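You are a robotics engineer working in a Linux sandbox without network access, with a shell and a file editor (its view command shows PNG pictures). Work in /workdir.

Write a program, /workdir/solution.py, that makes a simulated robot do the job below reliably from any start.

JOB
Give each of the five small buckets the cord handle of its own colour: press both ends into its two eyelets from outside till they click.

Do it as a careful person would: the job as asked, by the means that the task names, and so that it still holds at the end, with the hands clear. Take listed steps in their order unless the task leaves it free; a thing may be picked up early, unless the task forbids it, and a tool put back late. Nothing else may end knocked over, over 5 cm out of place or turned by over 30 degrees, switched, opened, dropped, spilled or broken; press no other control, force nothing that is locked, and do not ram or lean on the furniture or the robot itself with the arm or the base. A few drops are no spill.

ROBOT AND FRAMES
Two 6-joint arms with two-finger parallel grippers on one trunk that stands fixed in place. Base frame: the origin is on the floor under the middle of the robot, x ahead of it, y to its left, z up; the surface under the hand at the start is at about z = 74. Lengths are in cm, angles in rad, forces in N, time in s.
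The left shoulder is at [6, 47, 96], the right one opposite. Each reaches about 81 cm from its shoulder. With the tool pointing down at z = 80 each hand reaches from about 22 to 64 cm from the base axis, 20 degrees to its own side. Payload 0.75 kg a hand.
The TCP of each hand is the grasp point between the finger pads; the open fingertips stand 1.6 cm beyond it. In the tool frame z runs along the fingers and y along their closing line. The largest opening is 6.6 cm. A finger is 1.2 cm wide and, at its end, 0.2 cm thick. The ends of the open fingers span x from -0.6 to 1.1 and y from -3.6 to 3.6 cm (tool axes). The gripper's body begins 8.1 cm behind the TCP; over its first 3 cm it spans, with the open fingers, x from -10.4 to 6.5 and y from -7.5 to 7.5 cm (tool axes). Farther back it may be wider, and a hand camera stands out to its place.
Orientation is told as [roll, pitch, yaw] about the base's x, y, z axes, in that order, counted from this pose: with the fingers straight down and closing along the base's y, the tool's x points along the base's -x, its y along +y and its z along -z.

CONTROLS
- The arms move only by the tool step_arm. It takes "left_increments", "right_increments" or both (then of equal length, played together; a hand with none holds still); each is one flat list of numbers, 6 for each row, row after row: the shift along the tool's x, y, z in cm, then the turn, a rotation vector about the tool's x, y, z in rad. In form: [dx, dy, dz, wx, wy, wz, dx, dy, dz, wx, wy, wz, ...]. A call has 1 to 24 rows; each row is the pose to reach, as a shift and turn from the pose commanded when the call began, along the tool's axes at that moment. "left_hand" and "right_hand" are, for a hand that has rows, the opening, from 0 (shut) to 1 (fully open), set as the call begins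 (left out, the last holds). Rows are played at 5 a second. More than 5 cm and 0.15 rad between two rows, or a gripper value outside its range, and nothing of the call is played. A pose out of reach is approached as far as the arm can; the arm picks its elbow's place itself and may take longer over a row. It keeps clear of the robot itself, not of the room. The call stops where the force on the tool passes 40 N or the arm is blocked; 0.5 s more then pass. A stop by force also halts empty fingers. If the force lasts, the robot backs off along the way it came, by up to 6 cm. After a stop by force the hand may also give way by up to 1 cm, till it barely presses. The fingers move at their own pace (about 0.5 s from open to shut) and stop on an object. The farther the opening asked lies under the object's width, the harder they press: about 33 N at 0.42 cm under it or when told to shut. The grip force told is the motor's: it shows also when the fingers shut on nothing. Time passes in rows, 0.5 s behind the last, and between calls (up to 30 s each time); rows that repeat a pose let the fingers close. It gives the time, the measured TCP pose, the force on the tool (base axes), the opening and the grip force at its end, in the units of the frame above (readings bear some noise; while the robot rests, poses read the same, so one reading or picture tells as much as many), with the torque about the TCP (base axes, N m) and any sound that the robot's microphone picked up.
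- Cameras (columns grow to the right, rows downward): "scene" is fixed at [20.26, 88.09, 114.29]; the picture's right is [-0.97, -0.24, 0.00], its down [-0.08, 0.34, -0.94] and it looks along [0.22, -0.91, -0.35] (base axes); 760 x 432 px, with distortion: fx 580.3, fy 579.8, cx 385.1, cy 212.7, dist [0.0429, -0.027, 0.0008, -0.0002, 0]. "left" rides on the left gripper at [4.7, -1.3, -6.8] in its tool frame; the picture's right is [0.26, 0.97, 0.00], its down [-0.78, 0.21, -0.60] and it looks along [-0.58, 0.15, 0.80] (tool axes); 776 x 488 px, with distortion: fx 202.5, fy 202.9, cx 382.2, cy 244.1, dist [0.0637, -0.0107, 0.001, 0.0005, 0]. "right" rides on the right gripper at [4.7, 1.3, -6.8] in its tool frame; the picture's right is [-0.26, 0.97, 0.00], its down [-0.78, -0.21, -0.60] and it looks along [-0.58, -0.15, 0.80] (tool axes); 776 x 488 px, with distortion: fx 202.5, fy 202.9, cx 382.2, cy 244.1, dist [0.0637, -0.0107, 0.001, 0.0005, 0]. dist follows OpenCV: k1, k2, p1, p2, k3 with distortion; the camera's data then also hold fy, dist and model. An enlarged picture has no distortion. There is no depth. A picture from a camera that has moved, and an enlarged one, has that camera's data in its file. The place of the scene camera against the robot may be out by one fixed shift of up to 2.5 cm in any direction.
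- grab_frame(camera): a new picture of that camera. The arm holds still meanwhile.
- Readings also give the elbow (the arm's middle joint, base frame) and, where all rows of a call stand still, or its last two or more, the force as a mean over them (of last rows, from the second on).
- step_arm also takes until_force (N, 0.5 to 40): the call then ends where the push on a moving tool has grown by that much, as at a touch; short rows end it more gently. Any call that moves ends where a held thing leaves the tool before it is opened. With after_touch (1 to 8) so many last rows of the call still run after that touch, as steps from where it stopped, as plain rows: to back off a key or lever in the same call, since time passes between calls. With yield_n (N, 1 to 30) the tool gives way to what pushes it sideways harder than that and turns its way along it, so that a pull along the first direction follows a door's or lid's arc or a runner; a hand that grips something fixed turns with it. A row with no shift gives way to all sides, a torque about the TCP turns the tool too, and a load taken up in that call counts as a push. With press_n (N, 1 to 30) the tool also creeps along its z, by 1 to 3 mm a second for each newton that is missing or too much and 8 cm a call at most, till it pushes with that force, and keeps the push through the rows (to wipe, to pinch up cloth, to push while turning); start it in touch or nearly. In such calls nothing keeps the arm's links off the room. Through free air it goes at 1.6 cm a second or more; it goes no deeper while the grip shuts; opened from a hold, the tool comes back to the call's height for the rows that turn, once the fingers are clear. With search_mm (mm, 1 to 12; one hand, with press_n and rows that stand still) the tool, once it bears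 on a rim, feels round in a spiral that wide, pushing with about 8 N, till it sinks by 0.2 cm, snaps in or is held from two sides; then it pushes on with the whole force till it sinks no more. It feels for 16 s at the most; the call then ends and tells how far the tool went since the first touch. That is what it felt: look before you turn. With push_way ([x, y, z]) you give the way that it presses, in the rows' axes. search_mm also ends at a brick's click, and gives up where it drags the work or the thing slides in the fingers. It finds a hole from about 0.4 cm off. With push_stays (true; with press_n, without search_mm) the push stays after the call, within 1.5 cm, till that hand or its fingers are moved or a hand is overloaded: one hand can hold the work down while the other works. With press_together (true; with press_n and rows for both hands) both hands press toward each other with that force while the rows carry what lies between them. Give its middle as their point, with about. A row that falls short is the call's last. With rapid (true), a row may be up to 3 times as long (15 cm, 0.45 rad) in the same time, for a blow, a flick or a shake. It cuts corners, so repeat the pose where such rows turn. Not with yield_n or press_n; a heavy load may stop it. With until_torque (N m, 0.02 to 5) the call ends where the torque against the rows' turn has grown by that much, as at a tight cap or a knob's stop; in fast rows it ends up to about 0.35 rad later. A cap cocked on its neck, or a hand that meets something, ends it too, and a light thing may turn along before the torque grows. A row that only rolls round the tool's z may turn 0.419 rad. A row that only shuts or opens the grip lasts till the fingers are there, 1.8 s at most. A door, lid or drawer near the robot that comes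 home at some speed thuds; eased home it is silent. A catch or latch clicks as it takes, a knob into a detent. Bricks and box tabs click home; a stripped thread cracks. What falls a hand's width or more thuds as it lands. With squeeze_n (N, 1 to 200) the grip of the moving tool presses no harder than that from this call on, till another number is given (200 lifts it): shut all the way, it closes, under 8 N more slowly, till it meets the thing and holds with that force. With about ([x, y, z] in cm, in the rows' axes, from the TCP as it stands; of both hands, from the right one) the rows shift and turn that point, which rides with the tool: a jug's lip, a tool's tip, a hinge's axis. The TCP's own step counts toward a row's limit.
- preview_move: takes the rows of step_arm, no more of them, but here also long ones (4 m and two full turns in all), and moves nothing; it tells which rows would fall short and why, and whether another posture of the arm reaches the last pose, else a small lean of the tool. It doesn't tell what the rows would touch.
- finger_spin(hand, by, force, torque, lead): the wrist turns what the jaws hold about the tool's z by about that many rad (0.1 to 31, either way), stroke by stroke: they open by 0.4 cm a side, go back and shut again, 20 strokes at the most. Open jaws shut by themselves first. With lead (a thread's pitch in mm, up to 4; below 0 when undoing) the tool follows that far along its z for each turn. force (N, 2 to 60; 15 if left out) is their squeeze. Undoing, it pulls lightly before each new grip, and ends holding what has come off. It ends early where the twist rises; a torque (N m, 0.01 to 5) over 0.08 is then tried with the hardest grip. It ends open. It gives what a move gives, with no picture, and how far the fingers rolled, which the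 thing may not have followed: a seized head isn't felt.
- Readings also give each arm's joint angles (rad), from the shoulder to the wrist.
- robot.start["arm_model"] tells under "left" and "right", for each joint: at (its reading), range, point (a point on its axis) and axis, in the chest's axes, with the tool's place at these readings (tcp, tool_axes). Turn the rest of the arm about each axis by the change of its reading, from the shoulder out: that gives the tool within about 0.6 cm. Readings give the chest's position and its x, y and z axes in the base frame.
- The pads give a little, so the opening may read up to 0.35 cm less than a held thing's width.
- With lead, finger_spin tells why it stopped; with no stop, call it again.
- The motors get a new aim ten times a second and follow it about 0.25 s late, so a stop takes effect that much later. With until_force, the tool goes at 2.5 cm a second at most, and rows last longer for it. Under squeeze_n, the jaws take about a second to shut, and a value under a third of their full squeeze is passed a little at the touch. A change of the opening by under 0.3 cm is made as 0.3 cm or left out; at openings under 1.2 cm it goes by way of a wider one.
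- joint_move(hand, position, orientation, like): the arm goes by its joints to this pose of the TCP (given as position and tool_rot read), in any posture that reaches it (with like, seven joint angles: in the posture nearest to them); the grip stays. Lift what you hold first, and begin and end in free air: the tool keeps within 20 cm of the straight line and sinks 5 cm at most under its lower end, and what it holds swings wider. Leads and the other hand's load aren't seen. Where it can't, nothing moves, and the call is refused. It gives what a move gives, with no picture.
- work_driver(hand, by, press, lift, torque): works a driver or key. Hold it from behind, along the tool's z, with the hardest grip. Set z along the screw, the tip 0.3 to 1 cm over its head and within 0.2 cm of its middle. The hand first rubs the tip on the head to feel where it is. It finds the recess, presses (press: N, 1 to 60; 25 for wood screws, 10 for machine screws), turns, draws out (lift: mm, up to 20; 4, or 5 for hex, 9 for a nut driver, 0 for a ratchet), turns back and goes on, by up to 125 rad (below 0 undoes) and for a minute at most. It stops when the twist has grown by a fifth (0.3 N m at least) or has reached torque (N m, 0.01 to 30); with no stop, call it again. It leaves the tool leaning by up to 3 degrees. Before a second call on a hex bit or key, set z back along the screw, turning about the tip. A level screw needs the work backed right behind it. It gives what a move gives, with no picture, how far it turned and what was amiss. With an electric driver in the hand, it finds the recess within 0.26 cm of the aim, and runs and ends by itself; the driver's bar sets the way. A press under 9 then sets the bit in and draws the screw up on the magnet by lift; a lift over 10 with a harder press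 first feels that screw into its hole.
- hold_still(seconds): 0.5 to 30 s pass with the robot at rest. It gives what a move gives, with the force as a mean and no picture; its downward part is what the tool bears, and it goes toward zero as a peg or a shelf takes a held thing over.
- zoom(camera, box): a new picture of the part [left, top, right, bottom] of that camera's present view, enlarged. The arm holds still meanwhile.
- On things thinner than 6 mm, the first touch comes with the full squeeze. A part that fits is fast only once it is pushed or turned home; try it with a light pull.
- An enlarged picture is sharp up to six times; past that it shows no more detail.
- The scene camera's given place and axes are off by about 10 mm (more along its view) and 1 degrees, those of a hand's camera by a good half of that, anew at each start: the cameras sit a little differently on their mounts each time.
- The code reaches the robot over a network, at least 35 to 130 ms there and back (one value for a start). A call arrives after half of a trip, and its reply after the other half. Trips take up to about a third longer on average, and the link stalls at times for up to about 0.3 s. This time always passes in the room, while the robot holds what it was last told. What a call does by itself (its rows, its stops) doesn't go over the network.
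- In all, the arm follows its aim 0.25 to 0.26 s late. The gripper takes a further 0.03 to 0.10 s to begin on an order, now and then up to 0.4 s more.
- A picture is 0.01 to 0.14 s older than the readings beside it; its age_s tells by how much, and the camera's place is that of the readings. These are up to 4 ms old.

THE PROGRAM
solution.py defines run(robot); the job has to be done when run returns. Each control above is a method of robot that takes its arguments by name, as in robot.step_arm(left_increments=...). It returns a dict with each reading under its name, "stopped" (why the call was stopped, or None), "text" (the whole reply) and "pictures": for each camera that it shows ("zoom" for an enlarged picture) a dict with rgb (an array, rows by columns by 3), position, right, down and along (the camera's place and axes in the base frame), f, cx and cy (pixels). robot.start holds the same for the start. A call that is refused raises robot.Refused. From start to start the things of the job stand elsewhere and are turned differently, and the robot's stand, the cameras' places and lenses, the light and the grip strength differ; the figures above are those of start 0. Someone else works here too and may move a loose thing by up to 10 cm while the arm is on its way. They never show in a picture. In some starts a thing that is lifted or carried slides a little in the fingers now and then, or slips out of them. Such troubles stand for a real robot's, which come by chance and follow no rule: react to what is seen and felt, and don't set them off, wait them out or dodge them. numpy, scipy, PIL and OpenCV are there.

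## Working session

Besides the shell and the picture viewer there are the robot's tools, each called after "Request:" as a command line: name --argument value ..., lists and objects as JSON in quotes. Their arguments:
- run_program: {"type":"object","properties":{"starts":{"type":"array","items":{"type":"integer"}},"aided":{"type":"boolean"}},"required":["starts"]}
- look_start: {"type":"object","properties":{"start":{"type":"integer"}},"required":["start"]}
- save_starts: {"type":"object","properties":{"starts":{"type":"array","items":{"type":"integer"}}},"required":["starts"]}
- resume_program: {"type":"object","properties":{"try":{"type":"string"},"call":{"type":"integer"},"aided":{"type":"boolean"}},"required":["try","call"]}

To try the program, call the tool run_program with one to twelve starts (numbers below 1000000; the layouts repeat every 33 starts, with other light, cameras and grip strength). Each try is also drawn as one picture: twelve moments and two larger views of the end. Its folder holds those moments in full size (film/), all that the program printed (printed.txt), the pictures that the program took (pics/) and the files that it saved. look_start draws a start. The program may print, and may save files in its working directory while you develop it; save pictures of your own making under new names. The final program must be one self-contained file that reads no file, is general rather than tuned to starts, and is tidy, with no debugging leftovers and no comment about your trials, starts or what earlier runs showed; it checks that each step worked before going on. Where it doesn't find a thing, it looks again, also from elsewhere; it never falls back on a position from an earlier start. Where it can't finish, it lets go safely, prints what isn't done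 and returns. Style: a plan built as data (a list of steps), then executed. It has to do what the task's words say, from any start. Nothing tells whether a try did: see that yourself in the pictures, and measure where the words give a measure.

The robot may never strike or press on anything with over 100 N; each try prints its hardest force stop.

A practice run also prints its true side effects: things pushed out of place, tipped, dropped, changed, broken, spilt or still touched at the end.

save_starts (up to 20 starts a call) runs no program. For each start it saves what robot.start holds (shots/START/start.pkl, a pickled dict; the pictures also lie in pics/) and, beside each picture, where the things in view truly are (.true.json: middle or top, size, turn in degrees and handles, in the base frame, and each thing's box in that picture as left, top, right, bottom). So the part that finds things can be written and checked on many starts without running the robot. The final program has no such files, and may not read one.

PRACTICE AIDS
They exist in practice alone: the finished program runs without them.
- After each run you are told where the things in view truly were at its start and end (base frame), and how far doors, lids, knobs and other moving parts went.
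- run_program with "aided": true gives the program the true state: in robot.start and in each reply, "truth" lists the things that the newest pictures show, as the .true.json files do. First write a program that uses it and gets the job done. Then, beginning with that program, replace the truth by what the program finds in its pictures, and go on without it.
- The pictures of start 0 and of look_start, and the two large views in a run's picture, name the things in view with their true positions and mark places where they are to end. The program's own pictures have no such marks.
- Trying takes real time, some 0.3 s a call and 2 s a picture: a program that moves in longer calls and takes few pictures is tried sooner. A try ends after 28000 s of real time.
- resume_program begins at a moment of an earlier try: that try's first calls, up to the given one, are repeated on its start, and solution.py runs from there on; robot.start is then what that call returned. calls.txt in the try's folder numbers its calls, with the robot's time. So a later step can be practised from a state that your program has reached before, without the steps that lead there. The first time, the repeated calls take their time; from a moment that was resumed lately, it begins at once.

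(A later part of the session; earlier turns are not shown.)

```bash
cd /workdir; cat src/e_survey.py src/f_plan.py
```

```text
BUCKET_VIEWS = [((40, 32, 103), 0.0, 0.45, 0.0), ((42, 10, 103), 0.0, 0.45, 0.0)]
CORD_VIEWS = [((34, 8, 103), 0.0, 0.0, 0.0), ((34, 38, 103), 0.0, 0.0, 0.0)]
MIDDLE_VIEWS = [((34, 6, 103), -0.4, 0.0, 0.0)]
SIDE_VIEWS = [((37, 52, 102), 0.0, 0.0, 0.0), ((42, 38, 98), -1.6, 0.0, 0.0), ((42, 12, 98), -1.6, 0.0, 0.0), ((42, 24, 98), 1.3, 0.0, 0.0)]


class Bucket:
    """What is known of one bucket and of the cord of its colour."""

    def __init__(self, colour):
        self.colour = colour
        self.place, self.angle, self.home = None, 0.0, None
        self.roll, self.allowance = 0.0, None
        self.ends, self.close_seen, self.cord = [], [], np.zeros((0, 3))
        self.taken, self.seated, self.squeezes, self.troubles = False, 0, 0, 0

    def stands_at(self, place):
        self.place = np.r_[place[:2], RIM_Z]

    def eyelet(self, toward):
        """Place and axes of the eyelet that faces most nearly along a direction."""
        outward = heading(self.angle) * np.sign(heading(self.angle) @ toward)
        return self.place + EYE_OUT * outward - EYE_DROP * UP, axes_along(outward)


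def wood_tint(views):
    """The table's own colour in this camera."""
    grid = plan_grid((30, -40), (50, 40), 0.5, TABLE_Z)
    tints = np.vstack([tint(sample(v.rgb, v.pixels(grid)))[v.clear(v.pixels(grid))] for v in views])
    return np.median(tints[tints[:, 1] > 0.15], 0)


def group_labels(places, distance):
    if len(places) < 2:
        return np.zeros(len(places), int)
    return fcluster(linkage(np.array(places)[:, :2], "average"), distance, "distance") - 1


def plug_middle(place, axes):
    return place - axes[:, 0]


def rims_in(view):
    fits = [fit_rim(view, centre, radius) for centre, radius in find_rims(view)]
    return [(centre, axis) for centre, axis, share in fits if share > 0.6]


def calibrate(rig, shots):
    """Finds the joint errors with which all views agree on where the buckets stand."""
    sightings = []
    for arm, picture, joints in shots:
        place, rot = arm.pose_at(joints)
        sightings += [(arm, joints, rot.T @ (centre - place), rot.T @ axis, centre) for centre, axis in rims_in(arm.view(picture, joints))]
    if len(sightings) < 5:
        raise Trouble("too few buckets were seen")
    seen = np.array([sighting[4] for sighting in sightings])
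    groups = group_labels(seen, 7)

    def misfit(x):
        rig.left.bias, rig.right.bias = x[:6], x[6:12]
        errors = [x[:12] / np.tile([0.02, 0.02, 0.02, 0.04, 0.04, 0.06], 2)]
        for (arm, joints, centre, axis, _), group in zip(sightings, groups):
            place, rot = arm.pose_at(joints)
            rim = np.r_[x[12 + 2 * group:14 + 2 * group], RIM_Z]
            errors += [(place + rot @ centre - rim) / (0.1 + 0.005 * np.linalg.norm(centre)), (rot @ axis)[:2] / 0.02]
        return np.concatenate(errors)

    start = np.r_[np.zeros(12), np.ravel([seen[groups == group, :2].mean(0) for group in range(groups.max() + 1)])]
    misfit(least_squares(misfit, least_squares(misfit, start, loss="soft_l1").x, loss="cauchy", f_scale=1.5).x)


class Scene:
    """The table and the things on it, as last seen."""

    def __init__(self, rig):
        self.rig = rig
        self.buckets = [Bucket(colour) for colour in TINTS]
        self.near, self.sides, self.far = None, None, None

    def standing(self, but=None):
        return [bucket for bucket in self.buckets if bucket.place is not None and bucket is not but]

    def shoot(self, poses):
        shots = []
        for arm in self.rig.free_arms():
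            arm.other.park()
            for pose in poses:
                arm.travel(*arm.mirrored(pose), Arm.WIDE)
                shots.append((arm, arm.picture(), arm.joints))
        return shots

    def survey(self):
        """Calibrates both hands and maps the table."""
        shots = self.shoot(BUCKET_VIEWS + CORD_VIEWS + SIDE_VIEWS)
        for arm in self.rig.arms:
            own = [(picture, joints) for owner, picture, joints in shots if owner is arm]
            arm.mount = fit_mount([picture for picture, _ in own], *arm.mount, arm.width)
            arm.wood = wood_tint([arm.view(*shot) for shot in own])
        calibrate(self.rig, shots)
        views = [arm.view(picture, joints) for arm, picture, joints in shots]
        self.map_buckets(views)
        self.map_edges([self.hide_buckets(view) for view in views])
        self.map_cords(views)

    def look_again(self, poses):
        views = [arm.view(picture, joints) for arm, picture, joints in self.shoot(poses)]
        self.map_buckets(views)
        self.map_cords([self.hide_buckets(view) for view in views])

    def map_edges(self, views):
        grid = plan_grid((12, -80), (82, 80), 0.5, TABLE_Z)
        votes = np.zeros(grid.shape[:2])
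        for view in views:
            pixels = view.pixels(grid)
            wooden = (tint(sample(view.rgb, pixels)) - view.wood > 0.6 * GREY).all(-1)
            votes += view.clear(pixels) * (wooden - 0.5) * unit(view.place - grid)[..., 2] ** 4
        wooden = np.sign(votes)
        near = np.cumsum(wooden[:70, 80:-80].mean(1)).argmin()
        across_table = np.cumsum(wooden[near + 4:near + 50].mean(0) - 0.05)
        self.near, self.sides = grid[near, 0, 0], grid[0, [across_table[:160].argmin(), 160 + across_table[160:].argmax()], 1]
        ends = grid[near + np.cumsum(wooden[near:] + 0.1, 0).argmax(0), 0, 0]
        on_table = (grid[0, :, 1] > self.sides[0] + 4) & (grid[0, :, 1] < self.sides[1] - 4)
        self.far = grid[0, on_table, 1], ndimage.minimum_filter(ndimage.median_filter(ends[on_table], 25), 9)

    def map_buckets(self, views):
        sightings = [(centre, wall_colours(view, centre), np.linalg.norm(centre - view.place) ** -3) for view in views for centre, _ in rims_in(view)]
        if not sightings:
            return
        centres, colours, weights = map(np.array, zip(*sightings))
        groups = group_labels(centres, 7)
        members = [groups == group for group in range(groups.max() + 1)]
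        votes = np.array([colours[member].sum(0) / (colours[member].sum() + 0.02) for member in members])
        for group, index in zip(*linear_sum_assignment(-votes)):
            if votes[group, index] > 0.4:
                self.buckets[index].stands_at(np.average(centres[members[group]], 0, weights[members[group]]))

    def hide_buckets(self, view):
        """Marks what the buckets cover in a view, so that their walls are not taken for cords."""
        for bucket in self.standing():
            outline = np.vstack([circle(bucket.place, RIM_RADIUS + 0.5, 16)[0], circle(bucket.place - RIM_HEIGHT * UP, FOOT_RADIUS + 0.6, 16)[0]])
            view.hide(outline)
        return view

    def map_cords(self, views):
        """Renews what is known of the loose cords, as far as these views show the table."""
        low, high = (self.near - 1, self.sides[0] + 1), (max(bucket.place[0] for bucket in self.standing()) + 4, self.sides[1] - 1)
        grid = plan_grid(low, high, 0.2, TABLE_Z + 0.3)

        def steepness(points):
            return np.array([view.clear(view.pixels(points)) * unit(view.place - points)[..., 2] for view in views])

        steep = steepness(grid)
        steepest = steep > np.maximum(0.5, steep.max(0) - 0.02)
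        for bucket in (bucket for bucket in self.buckets if not bucket.taken):
            lying, found = np.zeros(grid.shape[:2], bool), []
            for view, own in zip(views, steepest):
                match = view.match(bucket.colour)
                lying |= (sample(match, view.pixels(grid)) > 0.4) & own
                found += find_plugs(view, match, np.maximum(low, view.place[:2] - 30), np.minimum(high, view.place[:2] + 30))
            found = [end for end in found if bucket.colour != "black" or plug_middle(*end[1:])[0] > self.near + 1.2]
            found += [(0.41 if steepness(place[None]).max() > 0.8 else 0.7, place, axes) for place, axes in bucket.ends]
            groups = group_labels([plug_middle(*end[1:]) for end in found], 1.6)
            ends = [[end for end, label in zip(found, groups) if label == group] for group in set(groups)]
            ends.sort(key=lambda sightings: -sum((score - 0.4) ** 2 for score, _, _ in sightings))
            bucket.ends = [max(sightings, key=lambda end: end[0])[1:] for sightings in ends[:2]]
            bucket.ends = [next((close for close in bucket.close_seen[::-1] if np.linalg.norm(plug_middle(*close) - plug_middle(*end)) < 1.2
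                                 and abs(close[1][:, 0] @ end[1][:, 0]) > 0.9), end) for end in bucket.ends]
            unseen = bucket.cord[steepness(bucket.cord).max(0) < 0.5] if len(bucket.cord) else bucket.cord
            bucket.cord = np.vstack([grid[lying & (grid[..., 0] > self.near + 1.5)], unseen])


FINGER_SECTIONS = [(1.6, -0.55, 0.55, 0.25), (0.3, -1.0, 0.8, 0.8), (-1.0, -1.4, 1.05, 1.35), (-2.0, -1.8, 1.4, 2.0),
                   (-3.0, -2.1, 1.7, 2.6), (-4.5, -2.7, 2.1, 3.6), (-6.3, -3.3, 2.3, 4.0)]
HAND_BOXES = [((-3, -7.5, -11), (3, 7.5, -8.1)), ((-10.5, -2.5, -14), (-3, 2.5, -10)), ((3, -3, -12), (7, 3, -6.3))]
PLUG_OPENING, WALL_OPENING = 2.8, 2.8
GRASP, SLOPE = np.array([-1.1, 0.0, 1.25]), 0.2
WORK_ROLL = 0.25


def hand_points(opening):
    """Points all over the fingers and the gripper's body, in tool axes."""
    fingers = [(x, side * (opening / 2 + thick * share), z) for z, back, front, thick in FINGER_SECTIONS
               for side in (-1, 1) for x, share in ((back, 0.3), (0, 1), (front, 1))]
    return np.vstack([fingers] + [list(product(*(np.linspace(a, b, int((b - a) / 2) + 2) for a, b in zip(*box)))) for box in HAND_BOXES])


OPEN_HAND, SHUT_HAND = hand_points(PLUG_OPENING), hand_points(1.0)


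def crowding(gap, wanted=2.0, least=0.4):
    return np.inf if gap < least else 2 * max(0.0, wanted - gap) ** 2


def cheapest(options):
    """The option whose first item, its cost, is lowest; None if none is possible."""
    return min((option for option in options if np.isfinite(option[0])), key=lambda option: option[0], default=None)


def gaps(scene, points, but=None):
    """How far points keep from the buckets and from what stands behind them."""
    x, y, z = np.moveaxis(points, -1, 0)
    gap = np.interp(y, *scene.far) - x + 0.25 * (z - TABLE_Z)
    for bucket in scene.standing(but):
        gap = np.minimum(gap, np.maximum(np.hypot(x - bucket.place[0], y - bucket.place[1]) - RIM_RADIUS, z - RIM_Z - RIM_ROLL))
        for side in (-7.5, 7.5) if bucket.seated else ():
            plug = bucket.place + side * heading(bucket.angle)
            gap = np.minimum(gap, np.maximum(np.hypot(x - plug[0], y - plug[1]) - 1.2, z - RIM_Z))
    return gap


def hand_gap(scene, arm, place, rot, hand=OPEN_HAND, but=None):
    """The room round a hand, which also has to keep out of the other arm's corner."""
    points = place + hand @ rot.T
    return min(gaps(scene, points, but).min(), (arm.sign * points[:, 1]).min() + 32)


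def plan_pick(scene, bucket):
    """The best way to take an end of a bucket's cord: cost, arm, end, pitch, roll."""
    if bucket.place is None:
        return None
    options, ends, but = [], bucket.ends, None
    if bucket.seated:
        place, axes = bucket.eyelet(heading(bucket.angle))
        ends, but = [(place, axes * [-1, -1, 1])], bucket
    strange = np.vstack([other.cord for other in scene.buckets if other is not bucket])
    for end, arm in product(ends, scene.rig.arms):
        local = (strange - end[0]) @ end[1] + [1.0, 0, 0]
        clutter = min(12.0, 0.2 * np.sum((np.abs(local) < [1.3, 1.9, 3.0]).all(1)))
        handover = np.clip(arm.sign * bucket.place[1], 0, 8)
        for pitch, roll in product((SLOPE, 0.1, 0.3), (0, -0.15, 0.15, -0.3, 0.3, -0.42, 0.42)):
            place, rot = plug_grasp(*end, pitch, roll)
            cost = arm.strain(place, rot) + 0.1 * sum(arm.strain([*place[:2], level], rot) for level in np.linspace(CLEAR_Z, place[2] + 5, 3))
            cost += crowding(hand_gap(scene, arm, place, rot, but=but))
            options.append((cost + clutter + handover + 10 * abs(pitch - SLOPE) + 25 * roll ** 2, arm, end, pitch, roll))
    return cheapest(options)


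def plug_grasp(place, axes, pitch, roll):
    """The tool's pose for holding a plug that has its front face at a place."""
    rot = facing(bearing(axes[:, 0]), pitch + np.arcsin(axes[2, 0]), roll)
    return place - rot @ GRASP, rot


def standing_costs(scene, bucket, places):
    """How ill each place suits a bucket: near an edge, near other buckets, or on cords."""
    room = gaps(scene, places, bucket) - RIM_RADIUS
    edge = np.minimum.reduce([places[:, 0] - scene.near, places[:, 1] - scene.sides[0], scene.sides[1] - places[:, 1]]) - FOOT_RADIUS
    costs = np.where((room < 0.8) | (edge < 1.5), np.inf, 2 * np.maximum(2 - room, 0) ** 2 + 0.3 * np.maximum(5 - edge, 0) ** 2)
    for other in scene.buckets:
        if len(other.cord):
            under = np.clip((FOOT_RADIUS + 2 - cdist(places[:, :2], other.cord[:, :2])) / 1.5, 0, 1)
            costs += np.minimum(0.15 * under.sum(1), 6)
        for place, axes in other.ends:
            costs += 15 * np.clip(FOOT_RADIUS + 2.6 - np.linalg.norm((places - place + 0.7 * axes[:, 0])[:, :2], axis=1), 0, 2)
    return costs


def press_cost(scene, bucket, centre, angle, roll):
    """How ill a bucket's place and turn suit the two hands at its eyelets."""
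    cost = 0.0
    for arm in scene.rig.arms:
        outward = arm.sign * heading(angle % np.pi)
        place, rot = plug_grasp(centre + EYE_OUT * outward - EYE_DROP * UP, axes_along(-outward), SLOPE, roll)
        cost += arm.strain(place, rot) + max(abs(outward[0]) - 0.5, 0) ** 2 * 150
        if np.isfinite(cost):
            loop = place + np.array([3.5 * outward, 6 * outward]) - UP
            cost += crowding(min(hand_gap(scene, arm, place + 2 * outward, rot, but=bucket), gaps(scene, loop, bucket).min()))
    return cost


def stands_ready(scene, bucket):
    """Whether a bucket has been brought and still stands fit for pressing."""
    if bucket.allowance: note("ready?", bucket.place, bucket.angle, press_cost(scene, bucket, bucket.place, bucket.angle, bucket.roll), bucket.allowance)
    return bool(bucket.allowance) and bucket.place[0] > scene.near + FOOT_RADIUS and (
        press_cost(scene, bucket, bucket.place, bucket.angle, bucket.roll) < bucket.allowance)


def plan_work_spot(scene, bucket):
    """Where both hands can best get at a bucket's eyelets: cost, place, angle, roll of the hands."""
    places = plan_grid((scene.near + 6, -21), (55, 21.1), 1.0, RIM_Z).reshape(-1, 3)
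    costs = standing_costs(scene, bucket, places) + 0.004 * places[:, 1] ** 2
    best = (np.inf,)
    for index in np.argsort(costs):
        for skew, roll in product((0, -0.3, 0.3), (-WORK_ROLL, WORK_ROLL)):
            cost, pose = costs[index] + 15 * skew ** 2, (places[index], np.pi / 2 + skew, roll)
            if cost < best[0]:
                best = cheapest([best, (cost + press_cost(scene, bucket, *pose), *pose)]) or best
    return cheapest([best])


def plan_way(scene, bucket, goal, swing):
    """A bucket's way between the others, by one corner: cost, and the places and turns at the corner and the end."""
    corners = plan_grid((scene.near + 5, scene.sides[0] + 6), (58, scene.sides[1] - 6), 2.0, RIM_Z).reshape(-1, 1, 3)
    corners = np.vstack([corners, [[(bucket.place + goal) / 2]]])
    parts = np.linspace(0, 1, 21)[1:, None]
    path = np.hstack([bucket.place + parts * (corners - bucket.place), corners + parts * (goal - corners)])
    length = np.linalg.norm(corners - bucket.place, axis=2) + np.linalg.norm(corners - goal, axis=2)
    room = gaps(scene, path, bucket) - RIM_RADIUS
    least = min(0.5, gaps(scene, bucket.place, bucket) - RIM_RADIUS - 0.1)
    costs = np.where(room.min(1) < least, np.inf, 0.05 * length[:, 0] + 3 * (np.maximum(2.5 - room, 0) ** 2).mean(1))
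    options = []
    for share in (0.5, 0.0, 1.0):
        angles = bucket.angle + swing * np.r_[share * parts[:, 0], share + (1 - share) * parts[:, 0]]
        lobes = 7.5 * np.array([heading(angle) for angle in angles])
        plugs = np.minimum(gaps(scene, path + lobes, bucket), gaps(scene, path - lobes, bucket))
        total = costs + 3 * bool(bucket.seated) * (np.maximum(2.5 - plugs, 0) ** 2).mean(1)
        options.append((total.min(), [(corners[total.argmin(), 0], share * swing), (goal, swing)]))
    return options


def wall_grasp(centre, angle, side, pitch):
    """The tool's pose for holding a bucket by its wall."""
    return centre + 5.8 * heading(angle) - 0.7 * UP, facing(angle + side * np.pi / 2, pitch, side * 0.12)


def plan_carry(scene, bucket, arms, goal, swings):
    """The best way to carry a bucket to a place, turning it by one of some angles: cost, arm, grasp, way."""
    best = (np.inf,)
    for swing, (base, way), arm in ((s, way, arm) for s in swings for way in plan_way(scene, bucket, goal, s) for arm in arms):
        for offset, side, pitch in product((0.7, 1.1, 1.57, 2.05, 2.45, -0.7, -1.1, -1.57, -2.05, -2.45), (-1, 1), (0.0, 0.25, 0.5)):
            cost, rolls = base + swings[swing] + 2 * abs(pitch - 0.25), []
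            for (centre, turned), hand in zip([(bucket.place, 0.0)] + way, (OPEN_HAND, SHUT_HAND, OPEN_HAND)):
                if cost >= best[0]:
                    break
                place, rot = wall_grasp(centre, bucket.angle + offset + turned, side, pitch)
                cost += 0.6 * arm.strain(place, rot) + 0.2 * arm.strain([*place[:2], CLEAR_Z], rot)
                if cost < best[0]:
                    cost += crowding(hand_gap(scene, arm, place, rot, hand, bucket))
                    rolls.append(arm.sign * (arm.posture(place, rot) @ [-1, 0, 0, 0, 0, 1]) - turned)
            if cost < best[0] and np.ptp(rolls) < np.pi:
                best = cost, arm, (offset, side, pitch), way
    return cheapest([best])
```

```bash
cd /workdir; sed -n 1,290p src/g_job.py
```

```text
HANGING = (35, 17, 128), np.pi / 2, -0.2, -0.8
TAKING = (35, -14, 97), np.pi - 1.65, SLOPE - np.pi / 2, 0.0
ABREAST = (33, 8.5, 106), 0.0, 0.3, -0.3
LYING_SLACK = (1.2, 1.2, 0.25, 0.06, 0.2)
HANGING_SLACK = (2.0, 2.0, 1.3, 0.12, 0.15)
NEAR_SLACK = (0.45, 0.45, 0.35, 0.06, 0.1)


class Plug:
    """A cord end between the fingers, in tool axes."""

    def __init__(self, place, rot):
        self.place, self.rot = place * [1, 0, 1], axes_along(rot[:, 0] * [1, 0, 1], -UP)
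        self.seated = False

    @property
    def tip(self):
        return self.place + PIN_LENGTH * self.rot[:, 0]

    @property
    def slope(self):
        return float(np.arcsin(self.rot[2, 0]))

    @property
    def fault(self):
        """Over 1 if the plug sits too ill in the fingers to be pressed home."""
        x, _, z = self.place - self.rot[:, 0]
        return max(abs(x + 0.15) / 0.42, (z - 1.0) / 0.4, (1.0 - z) / 0.8, abs(self.slope - SLOPE) / 0.18)


def locate_plug(arm, colour, place, axes, slack):
    """The pose of a loose plug that is expected at a place, give or take some slack."""
    view = arm.peer(place - axes[:, 0], 3.0 + 4 * slack[0])
    guesses = [(place, axes)] + [(place - 2 * axes[:, 0], axes * [-1, -1, 1])] * (slack is LYING_SLACK)
    place, axes, score = max((fit_plug(view, *guess, slack, colour) for guess in guesses), key=lambda fit: fit[2])
    note("plug", round(score, 2), 0, place, axes[:, 0], "in hand", (place - arm.pose[0]) @ arm.pose[1], axes[:, 0] @ arm.pose[1])
    if score < 0.42:
        raise Trouble(f"the {colour} cord's end is not where it was")
    return np.maximum(place, [-np.inf, -np.inf, TABLE_Z + 0.1]), axes


def measure_plug(arm):
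    """Looks how the plug sits in the fingers now; it may have slid or pivoted."""
    plug = arm.plug
    view = arm.view_from(arm.enlarged(arm.at(plug.place + [0.4, 0, 0]), 4.2), np.zeros(3), np.eye(3))
    place, rot, score = fit_plug(view, plug.place, plug.rot, (0.08, 0.04, 0.08, 0.05, 0.04))
    for slope in (-0.5, -0.25, 0.0, 0.2, 0.45) if score < 0.58 else ():
        axes = axes_along([-np.cos(slope), 0, np.sin(slope)], -UP)
        fit = fit_plug(view, np.array([0, 0, 1.1]) + 1.1 * axes[:, 0], axes, (0.3, 0.04, 0.25, 0.12, 0.04))
        if fit[2] - 0.06 > score:
            place, rot, score = fit[0], fit[1], fit[2] - 0.06
    plug.place, plug.rot = place, rot
    note("held", arm.side, arm.plug.place, arm.plug.rot[:, 0], round(score, 2), "fault", round(arm.plug.fault, 2))


def shut_on_plug(arm, place, axes):
    at, rot = arm.pose
    arm.grip(0)
    note("shut", arm.width, arm.read("gripper_force"))
    if 0.9 < arm.width < 1.35:
        arm.plug = Plug((place - at) @ rot, rot.T @ axes)
        measure_plug(arm)
    if not arm.plug or arm.plug.fault > 2.5:
        let_go(arm)
        raise Trouble("the fingers did not get the plug properly")


def let_go(arm):
    arm.plug = None
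    arm.grip(PLUG_OPENING)


def check_grips(rig):
    for arm in rig.holders():
        if arm.width < 0.75:
            raise Trouble(f"the plug has left the {arm.side} hand")


def pick_cord(scene, bucket):
    """Takes up the cord by one end: a loose one from the table, or the one that sits in the bucket already."""
    rig = scene.rig
    if bucket.seated == 2 or rig.holders():
        return
    plan = plan_pick(scene, bucket)
    note("pick plan", plan and (round(plan[0], 1), plan[1].side, plan[2][0], plan[3:]))
    if not plan:
        raise Trouble(f"the {bucket.colour} bucket or a free end of its cord was not found")
    _, arm, end, pitch, roll = plan
    place, axes = end
    arm.other.park()
    at, rot = plug_grasp(place, axes, pitch, roll)
    arm.travel([*at[:2], CLEAR_Z], rot, PLUG_OPENING)
    scene.map_buckets([arm.view(arm.picture())])
    for height, slack, opening in ((5.0, LYING_SLACK, None), (1.8, NEAR_SLACK, None), (0.8 * abs(roll) - 0.1, NEAR_SLACK, 2.2)):
        at, rot = plug_grasp(place, axes, pitch, roll)
        if hand_gap(scene, arm, at, rot, but=bucket if bucket.seated else None) < -0.6:
            raise Trouble(f"a bucket stands too near the {bucket.colour} cord's end")
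        arm.go(at - min(height, 1.8) * rot[:, 2] + max(height - 1.8, 0) * UP, rot, opening, pace=2.5)
        place, axes = locate_plug(arm, bucket.colour, place, axes, slack)
        if axes[:, 0] @ end[1][:, 0] < 0:
            bucket.close_seen.append((place, axes))
            raise Trouble(f"the {bucket.colour} cord's end points the other way")
    for _ in range(2):
        error = (place - arm.at(GRASP)) @ arm.pose[1] * [1, 1, arm.read("contact_force")[2] < 6]
        if (np.abs(error) < [0.2, 0.4, 0.25]).all():
            break
        rig.nudge({arm: (GRASP, arm.at(GRASP + error))})
        place, axes = locate_plug(arm, bucket.colour, place, axes, NEAR_SLACK)
    shut_on_plug(arm, place, axes)
    arm.plug.seated = bool(bucket.seated)
    arm.rise(CLEAR_Z, pace=1.5)
    check_grips(rig)
    bucket.taken, bucket.ends, bucket.close_seen, bucket.cord = True, [], [], np.zeros((0, 3))
    arm.park()
    check_grips(rig)


def sight_bucket(scene, bucket, arm):
    """Takes a close look at a bucket for its place and, while its eyelets are empty, for its turn."""
    options = []
    for angle, pitch in product(np.arange(16) * np.pi / 8, (0.15, 0.4)):
        rot = facing(angle + np.pi, pitch)
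        place = bucket.place + 10 * heading(angle) + 11 * UP - rot @ (arm.mount[0] * [0, -1, 0])
        options.append((0.3 * arm.strain(place, rot) + crowding(hand_gap(scene, arm, place, rot), 6, 3), angle, place, rot))
    looked = []
    for _ in range(3):
        choice = cheapest((cost + 4 * np.sin(angle - bucket.angle) ** 2 + sum(12 * np.cos(angle - old) ** 4 for old in looked), angle, *pose)
                          for cost, angle, *pose in options)
        if not choice:
            break
        looked.append(choice[1])
        arm.travel(*choice[2:], Arm.WIDE)
        view = arm.peer(bucket.place, 20)
        rims = [fit_rim(view, *rim) for rim in find_rims(view, bucket.place[:2] - 2, bucket.place[:2] + 2)]
        if not rims or rims[0][2] < 0.5 or np.linalg.norm(rims[0][0] - bucket.place) > 3.5:
            break
        centre, axis, _ = rims[0]
        score, _, axes = find_eyelet(view, centre, axis)
        note("sight", bucket.colour, centre, axis, round(rims[0][2], 2), "eye", round(score, 2), axes is not None and round(bearing(axes[:, 0]), 2))
        bucket.stands_at(centre)
        if bucket.seated:
            return
        if score > 0.6:
            bucket.angle = bearing(axes[:, 0])
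            return
    raise Trouble(f"the {bucket.colour} bucket is not where it was")


def carry(scene, bucket, arm, grasp, way):
    """Takes a bucket by its wall and carries it just above the table."""
    offset, side, pitch = grasp
    place, rot = wall_grasp(bucket.place, bucket.angle + offset, side, pitch)
    arm.travel(place - 4 * rot[:, 2], rot, WALL_OPENING)
    centre, _, share = fit_rim(arm.view(arm.picture()), bucket.place)
    note("rim", centre - bucket.place, round(share, 2))
    if share < 0.3 or np.linalg.norm(centre - bucket.place) > 1.8:
        raise Trouble(f"the {bucket.colour} bucket is not where it was")
    arm.go(*wall_grasp(centre, bucket.angle + offset, side, pitch), pace=1.0)
    arm.grip(0)
    note("shut", arm.width)
    if not 0.04 < arm.width < 0.45:
        raise Trouble(f"the fingers did not get the {bucket.colour} bucket's wall")
    (place, rot), angle = arm.pose, bucket.angle
    arm.load = place[2]
    arm.go(place + 3 * UP, rot, pace=1.0)
    for goal, swing in way:
        if arm.width < 0.04:
            raise Trouble(f"the {bucket.colour} bucket has slipped from the fingers")
        spin = turn(swing * UP)
        arm.go(np.r_[goal[:2], centre[2] + 3] + spin @ (place - centre), spin @ rot, pace=1.8)
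        bucket.stands_at(goal)
        bucket.angle = angle + swing
    set_down(arm)


def set_down(arm):
    """Lowers a carried bucket to the height at which it was taken, and lets go."""
    (place, rot), level, arm.load = arm.pose, arm.load, None
    if arm.width > 0.04:
        arm.go([*place[:2], level + 0.1], rot, pace=0.6)
    arm.grip(WALL_OPENING)
    arm.go(arm.at([0, 0, -4]), rot, pace=1.5)


def bring_bucket(scene, bucket):
    rig = scene.rig
    if bucket.seated or stands_ready(scene, bucket):
        return
    for arm in rig.free_arms():
        if np.linalg.norm((bucket.place - arm.shoulder)[:2]) > 71 or bucket.troubles > 1 and arm.sign * bucket.place[1] < 0:
            take_hanging_end(arm, bucket.colour)
    if not rig.free_arms():
        leave_end_hanging(rig.left if bucket.place[1] > 0 else rig.right)
    arm = rig.free_arms()[0]
    scene.look_again(MIDDLE_VIEWS)
    sight_bucket(scene, bucket, arm)
    bucket.home = bucket.home or (bucket.place, bucket.angle)
    spot = plan_work_spot(scene, bucket)
    note("spot", spot)
    if not spot:
        raise Trouble(f"there is no room to work on the {bucket.colour} bucket")
    _, goal, angle, bucket.roll = spot
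    swing = (angle - bucket.angle) % np.pi
    plan = plan_carry(scene, bucket, [arm], goal, {swing: 0.5 * swing, swing - np.pi: 0.5 * (np.pi - swing)})
    note("carry plan", plan and (plan[0], plan[2:]))
    if not plan:
        raise Trouble(f"the {bucket.colour} bucket cannot be brought")
    carry(scene, bucket, *plan[1:])
    sight_bucket(scene, bucket, arm)
    bucket.allowance = press_cost(scene, bucket, goal, angle, bucket.roll) + 6
    if not stands_ready(scene, bucket):
        raise Trouble(f"the {bucket.colour} bucket does not stand as it should")


def hold_abreast(rig):
    """Brings both hands, with the cord between them, side by side over the table."""
    low = {arm: arm.raised(CLEAR_Z + 6) for arm in rig.arms if arm.pose[0][2] < CLEAR_Z}
    if low:
        rig.drive(low, pace=2.0)
    rig.go({arm: arm.mirrored(ABREAST) for arm in rig.arms}, pace=2.5)


def leave_end_hanging(arm):
    """Takes one hand's end of the cord to where it would hang, and lets go of it."""
    place, rot = arm.mirrored(TAKING)
    hold_abreast(arm.rig)
    arm.rig.go({arm: (place - rot @ GRASP + 1.5 * UP, rot), arm.other: arm.other.mirrored(HANGING)}, pace=2.5)
    let_go(arm)
    arm.go(place - 10 * rot[:, 2], rot, Arm.WIDE, pace=2.0)


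def take_hanging_end(arm, colour):
    rig = arm.rig
    place, rot = arm.mirrored(TAKING)
    arm.rise(place[2] + 1)
    rig.go({arm: (place - 10 * rot[:, 2], rot), arm.other: arm.other.mirrored(HANGING)}, pace=3.0)
    arm.grip(Arm.WIDE)
    rig.wait(2.5)
    check_grips(rig)
    place, axes = locate_plug(arm, colour, place, axes_along(-UP, rot[:, 2]), HANGING_SLACK)
    for back in (3.5, 0.0):
        rot = axes_along(-axes[:, 0], rot[:, 2]) @ turn([0, -SLOPE, 0])
        arm.go(place - rot @ (GRASP + [0, 0, back - 0.1]), rot, 3.4, least=5)
        place, axes = locate_plug(arm, colour, place, axes, np.multiply(NEAR_SLACK, 1 + back / 4))
    for _ in range(3):
        if (np.abs((place - arm.at(GRASP - [0, 0, 0.1])) @ arm.pose[1]) < [0.16, 0.4, 0.2]).all():
            break
        rig.nudge({arm: (GRASP - [0, 0, 0.1], place)})
        place, axes = locate_plug(arm, colour, place, axes, NEAR_SLACK)
    shut_on_plug(arm, place, axes)
    hold_abreast(rig)
    check_grips(rig)


def take_both_ends(scene, bucket):
    """Gets a plug into each hand, and takes anew one that sits badly."""
    rig = scene.rig
    if bucket.seated == 2:
        return
    for allowed in (0.7, 0.9, 1.1, 1.3):
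        for arm in rig.free_arms():
            take_hanging_end(arm, bucket.colour)
        for arm in rig.arms:
            measure_plug(arm)
        worst = max(rig.loose_holders(), key=lambda arm: arm.plug.fault)
        if worst.plug.fault < allowed:
            return
        leave_end_hanging(worst)
    raise Trouble("the plugs keep sitting badly in the fingers")


def eyelet_view(arm, place, span):
    view = arm.peer(place, span)
    at, rot = arm.pose
    view.hide(at + (arm.plug.place + 1.06 * lathe(PLUG_BODY + PLUG_BARB, 12) @ arm.plug.rot.T) @ rot.T)
    return view


def sight_eyelets(arms, eyes, search, least=0.35):
    """Renews the pose of the open eyelet that each hand expects. Returns the hands that see none."""
    blind = []
    for arm in arms:
        view = eyelet_view(arm, eyes[arm][0], 3.0 + 1.8 * search)
        slack = (0.3 * min(search, 2) + 0.05,) * 3 + (0.05 if search > 2 else 0.003, 0.02 + 0.06 * search)
        place, axes, edges = fit_eyelet(view, *eyes[arm], search, slack)
        note("eyelet", arm.side, place, axes[:, 0], edges, round(eyelet_score(view, place[None], axes)[0], 2), "rel", (place - arm.at(arm.plug.tip)) @ axes)
        if edges >= 15 and eyelet_score(view, place[None], axes)[0] > least:
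            eyes[arm] = place, axes_along(axes[:, 0])
```

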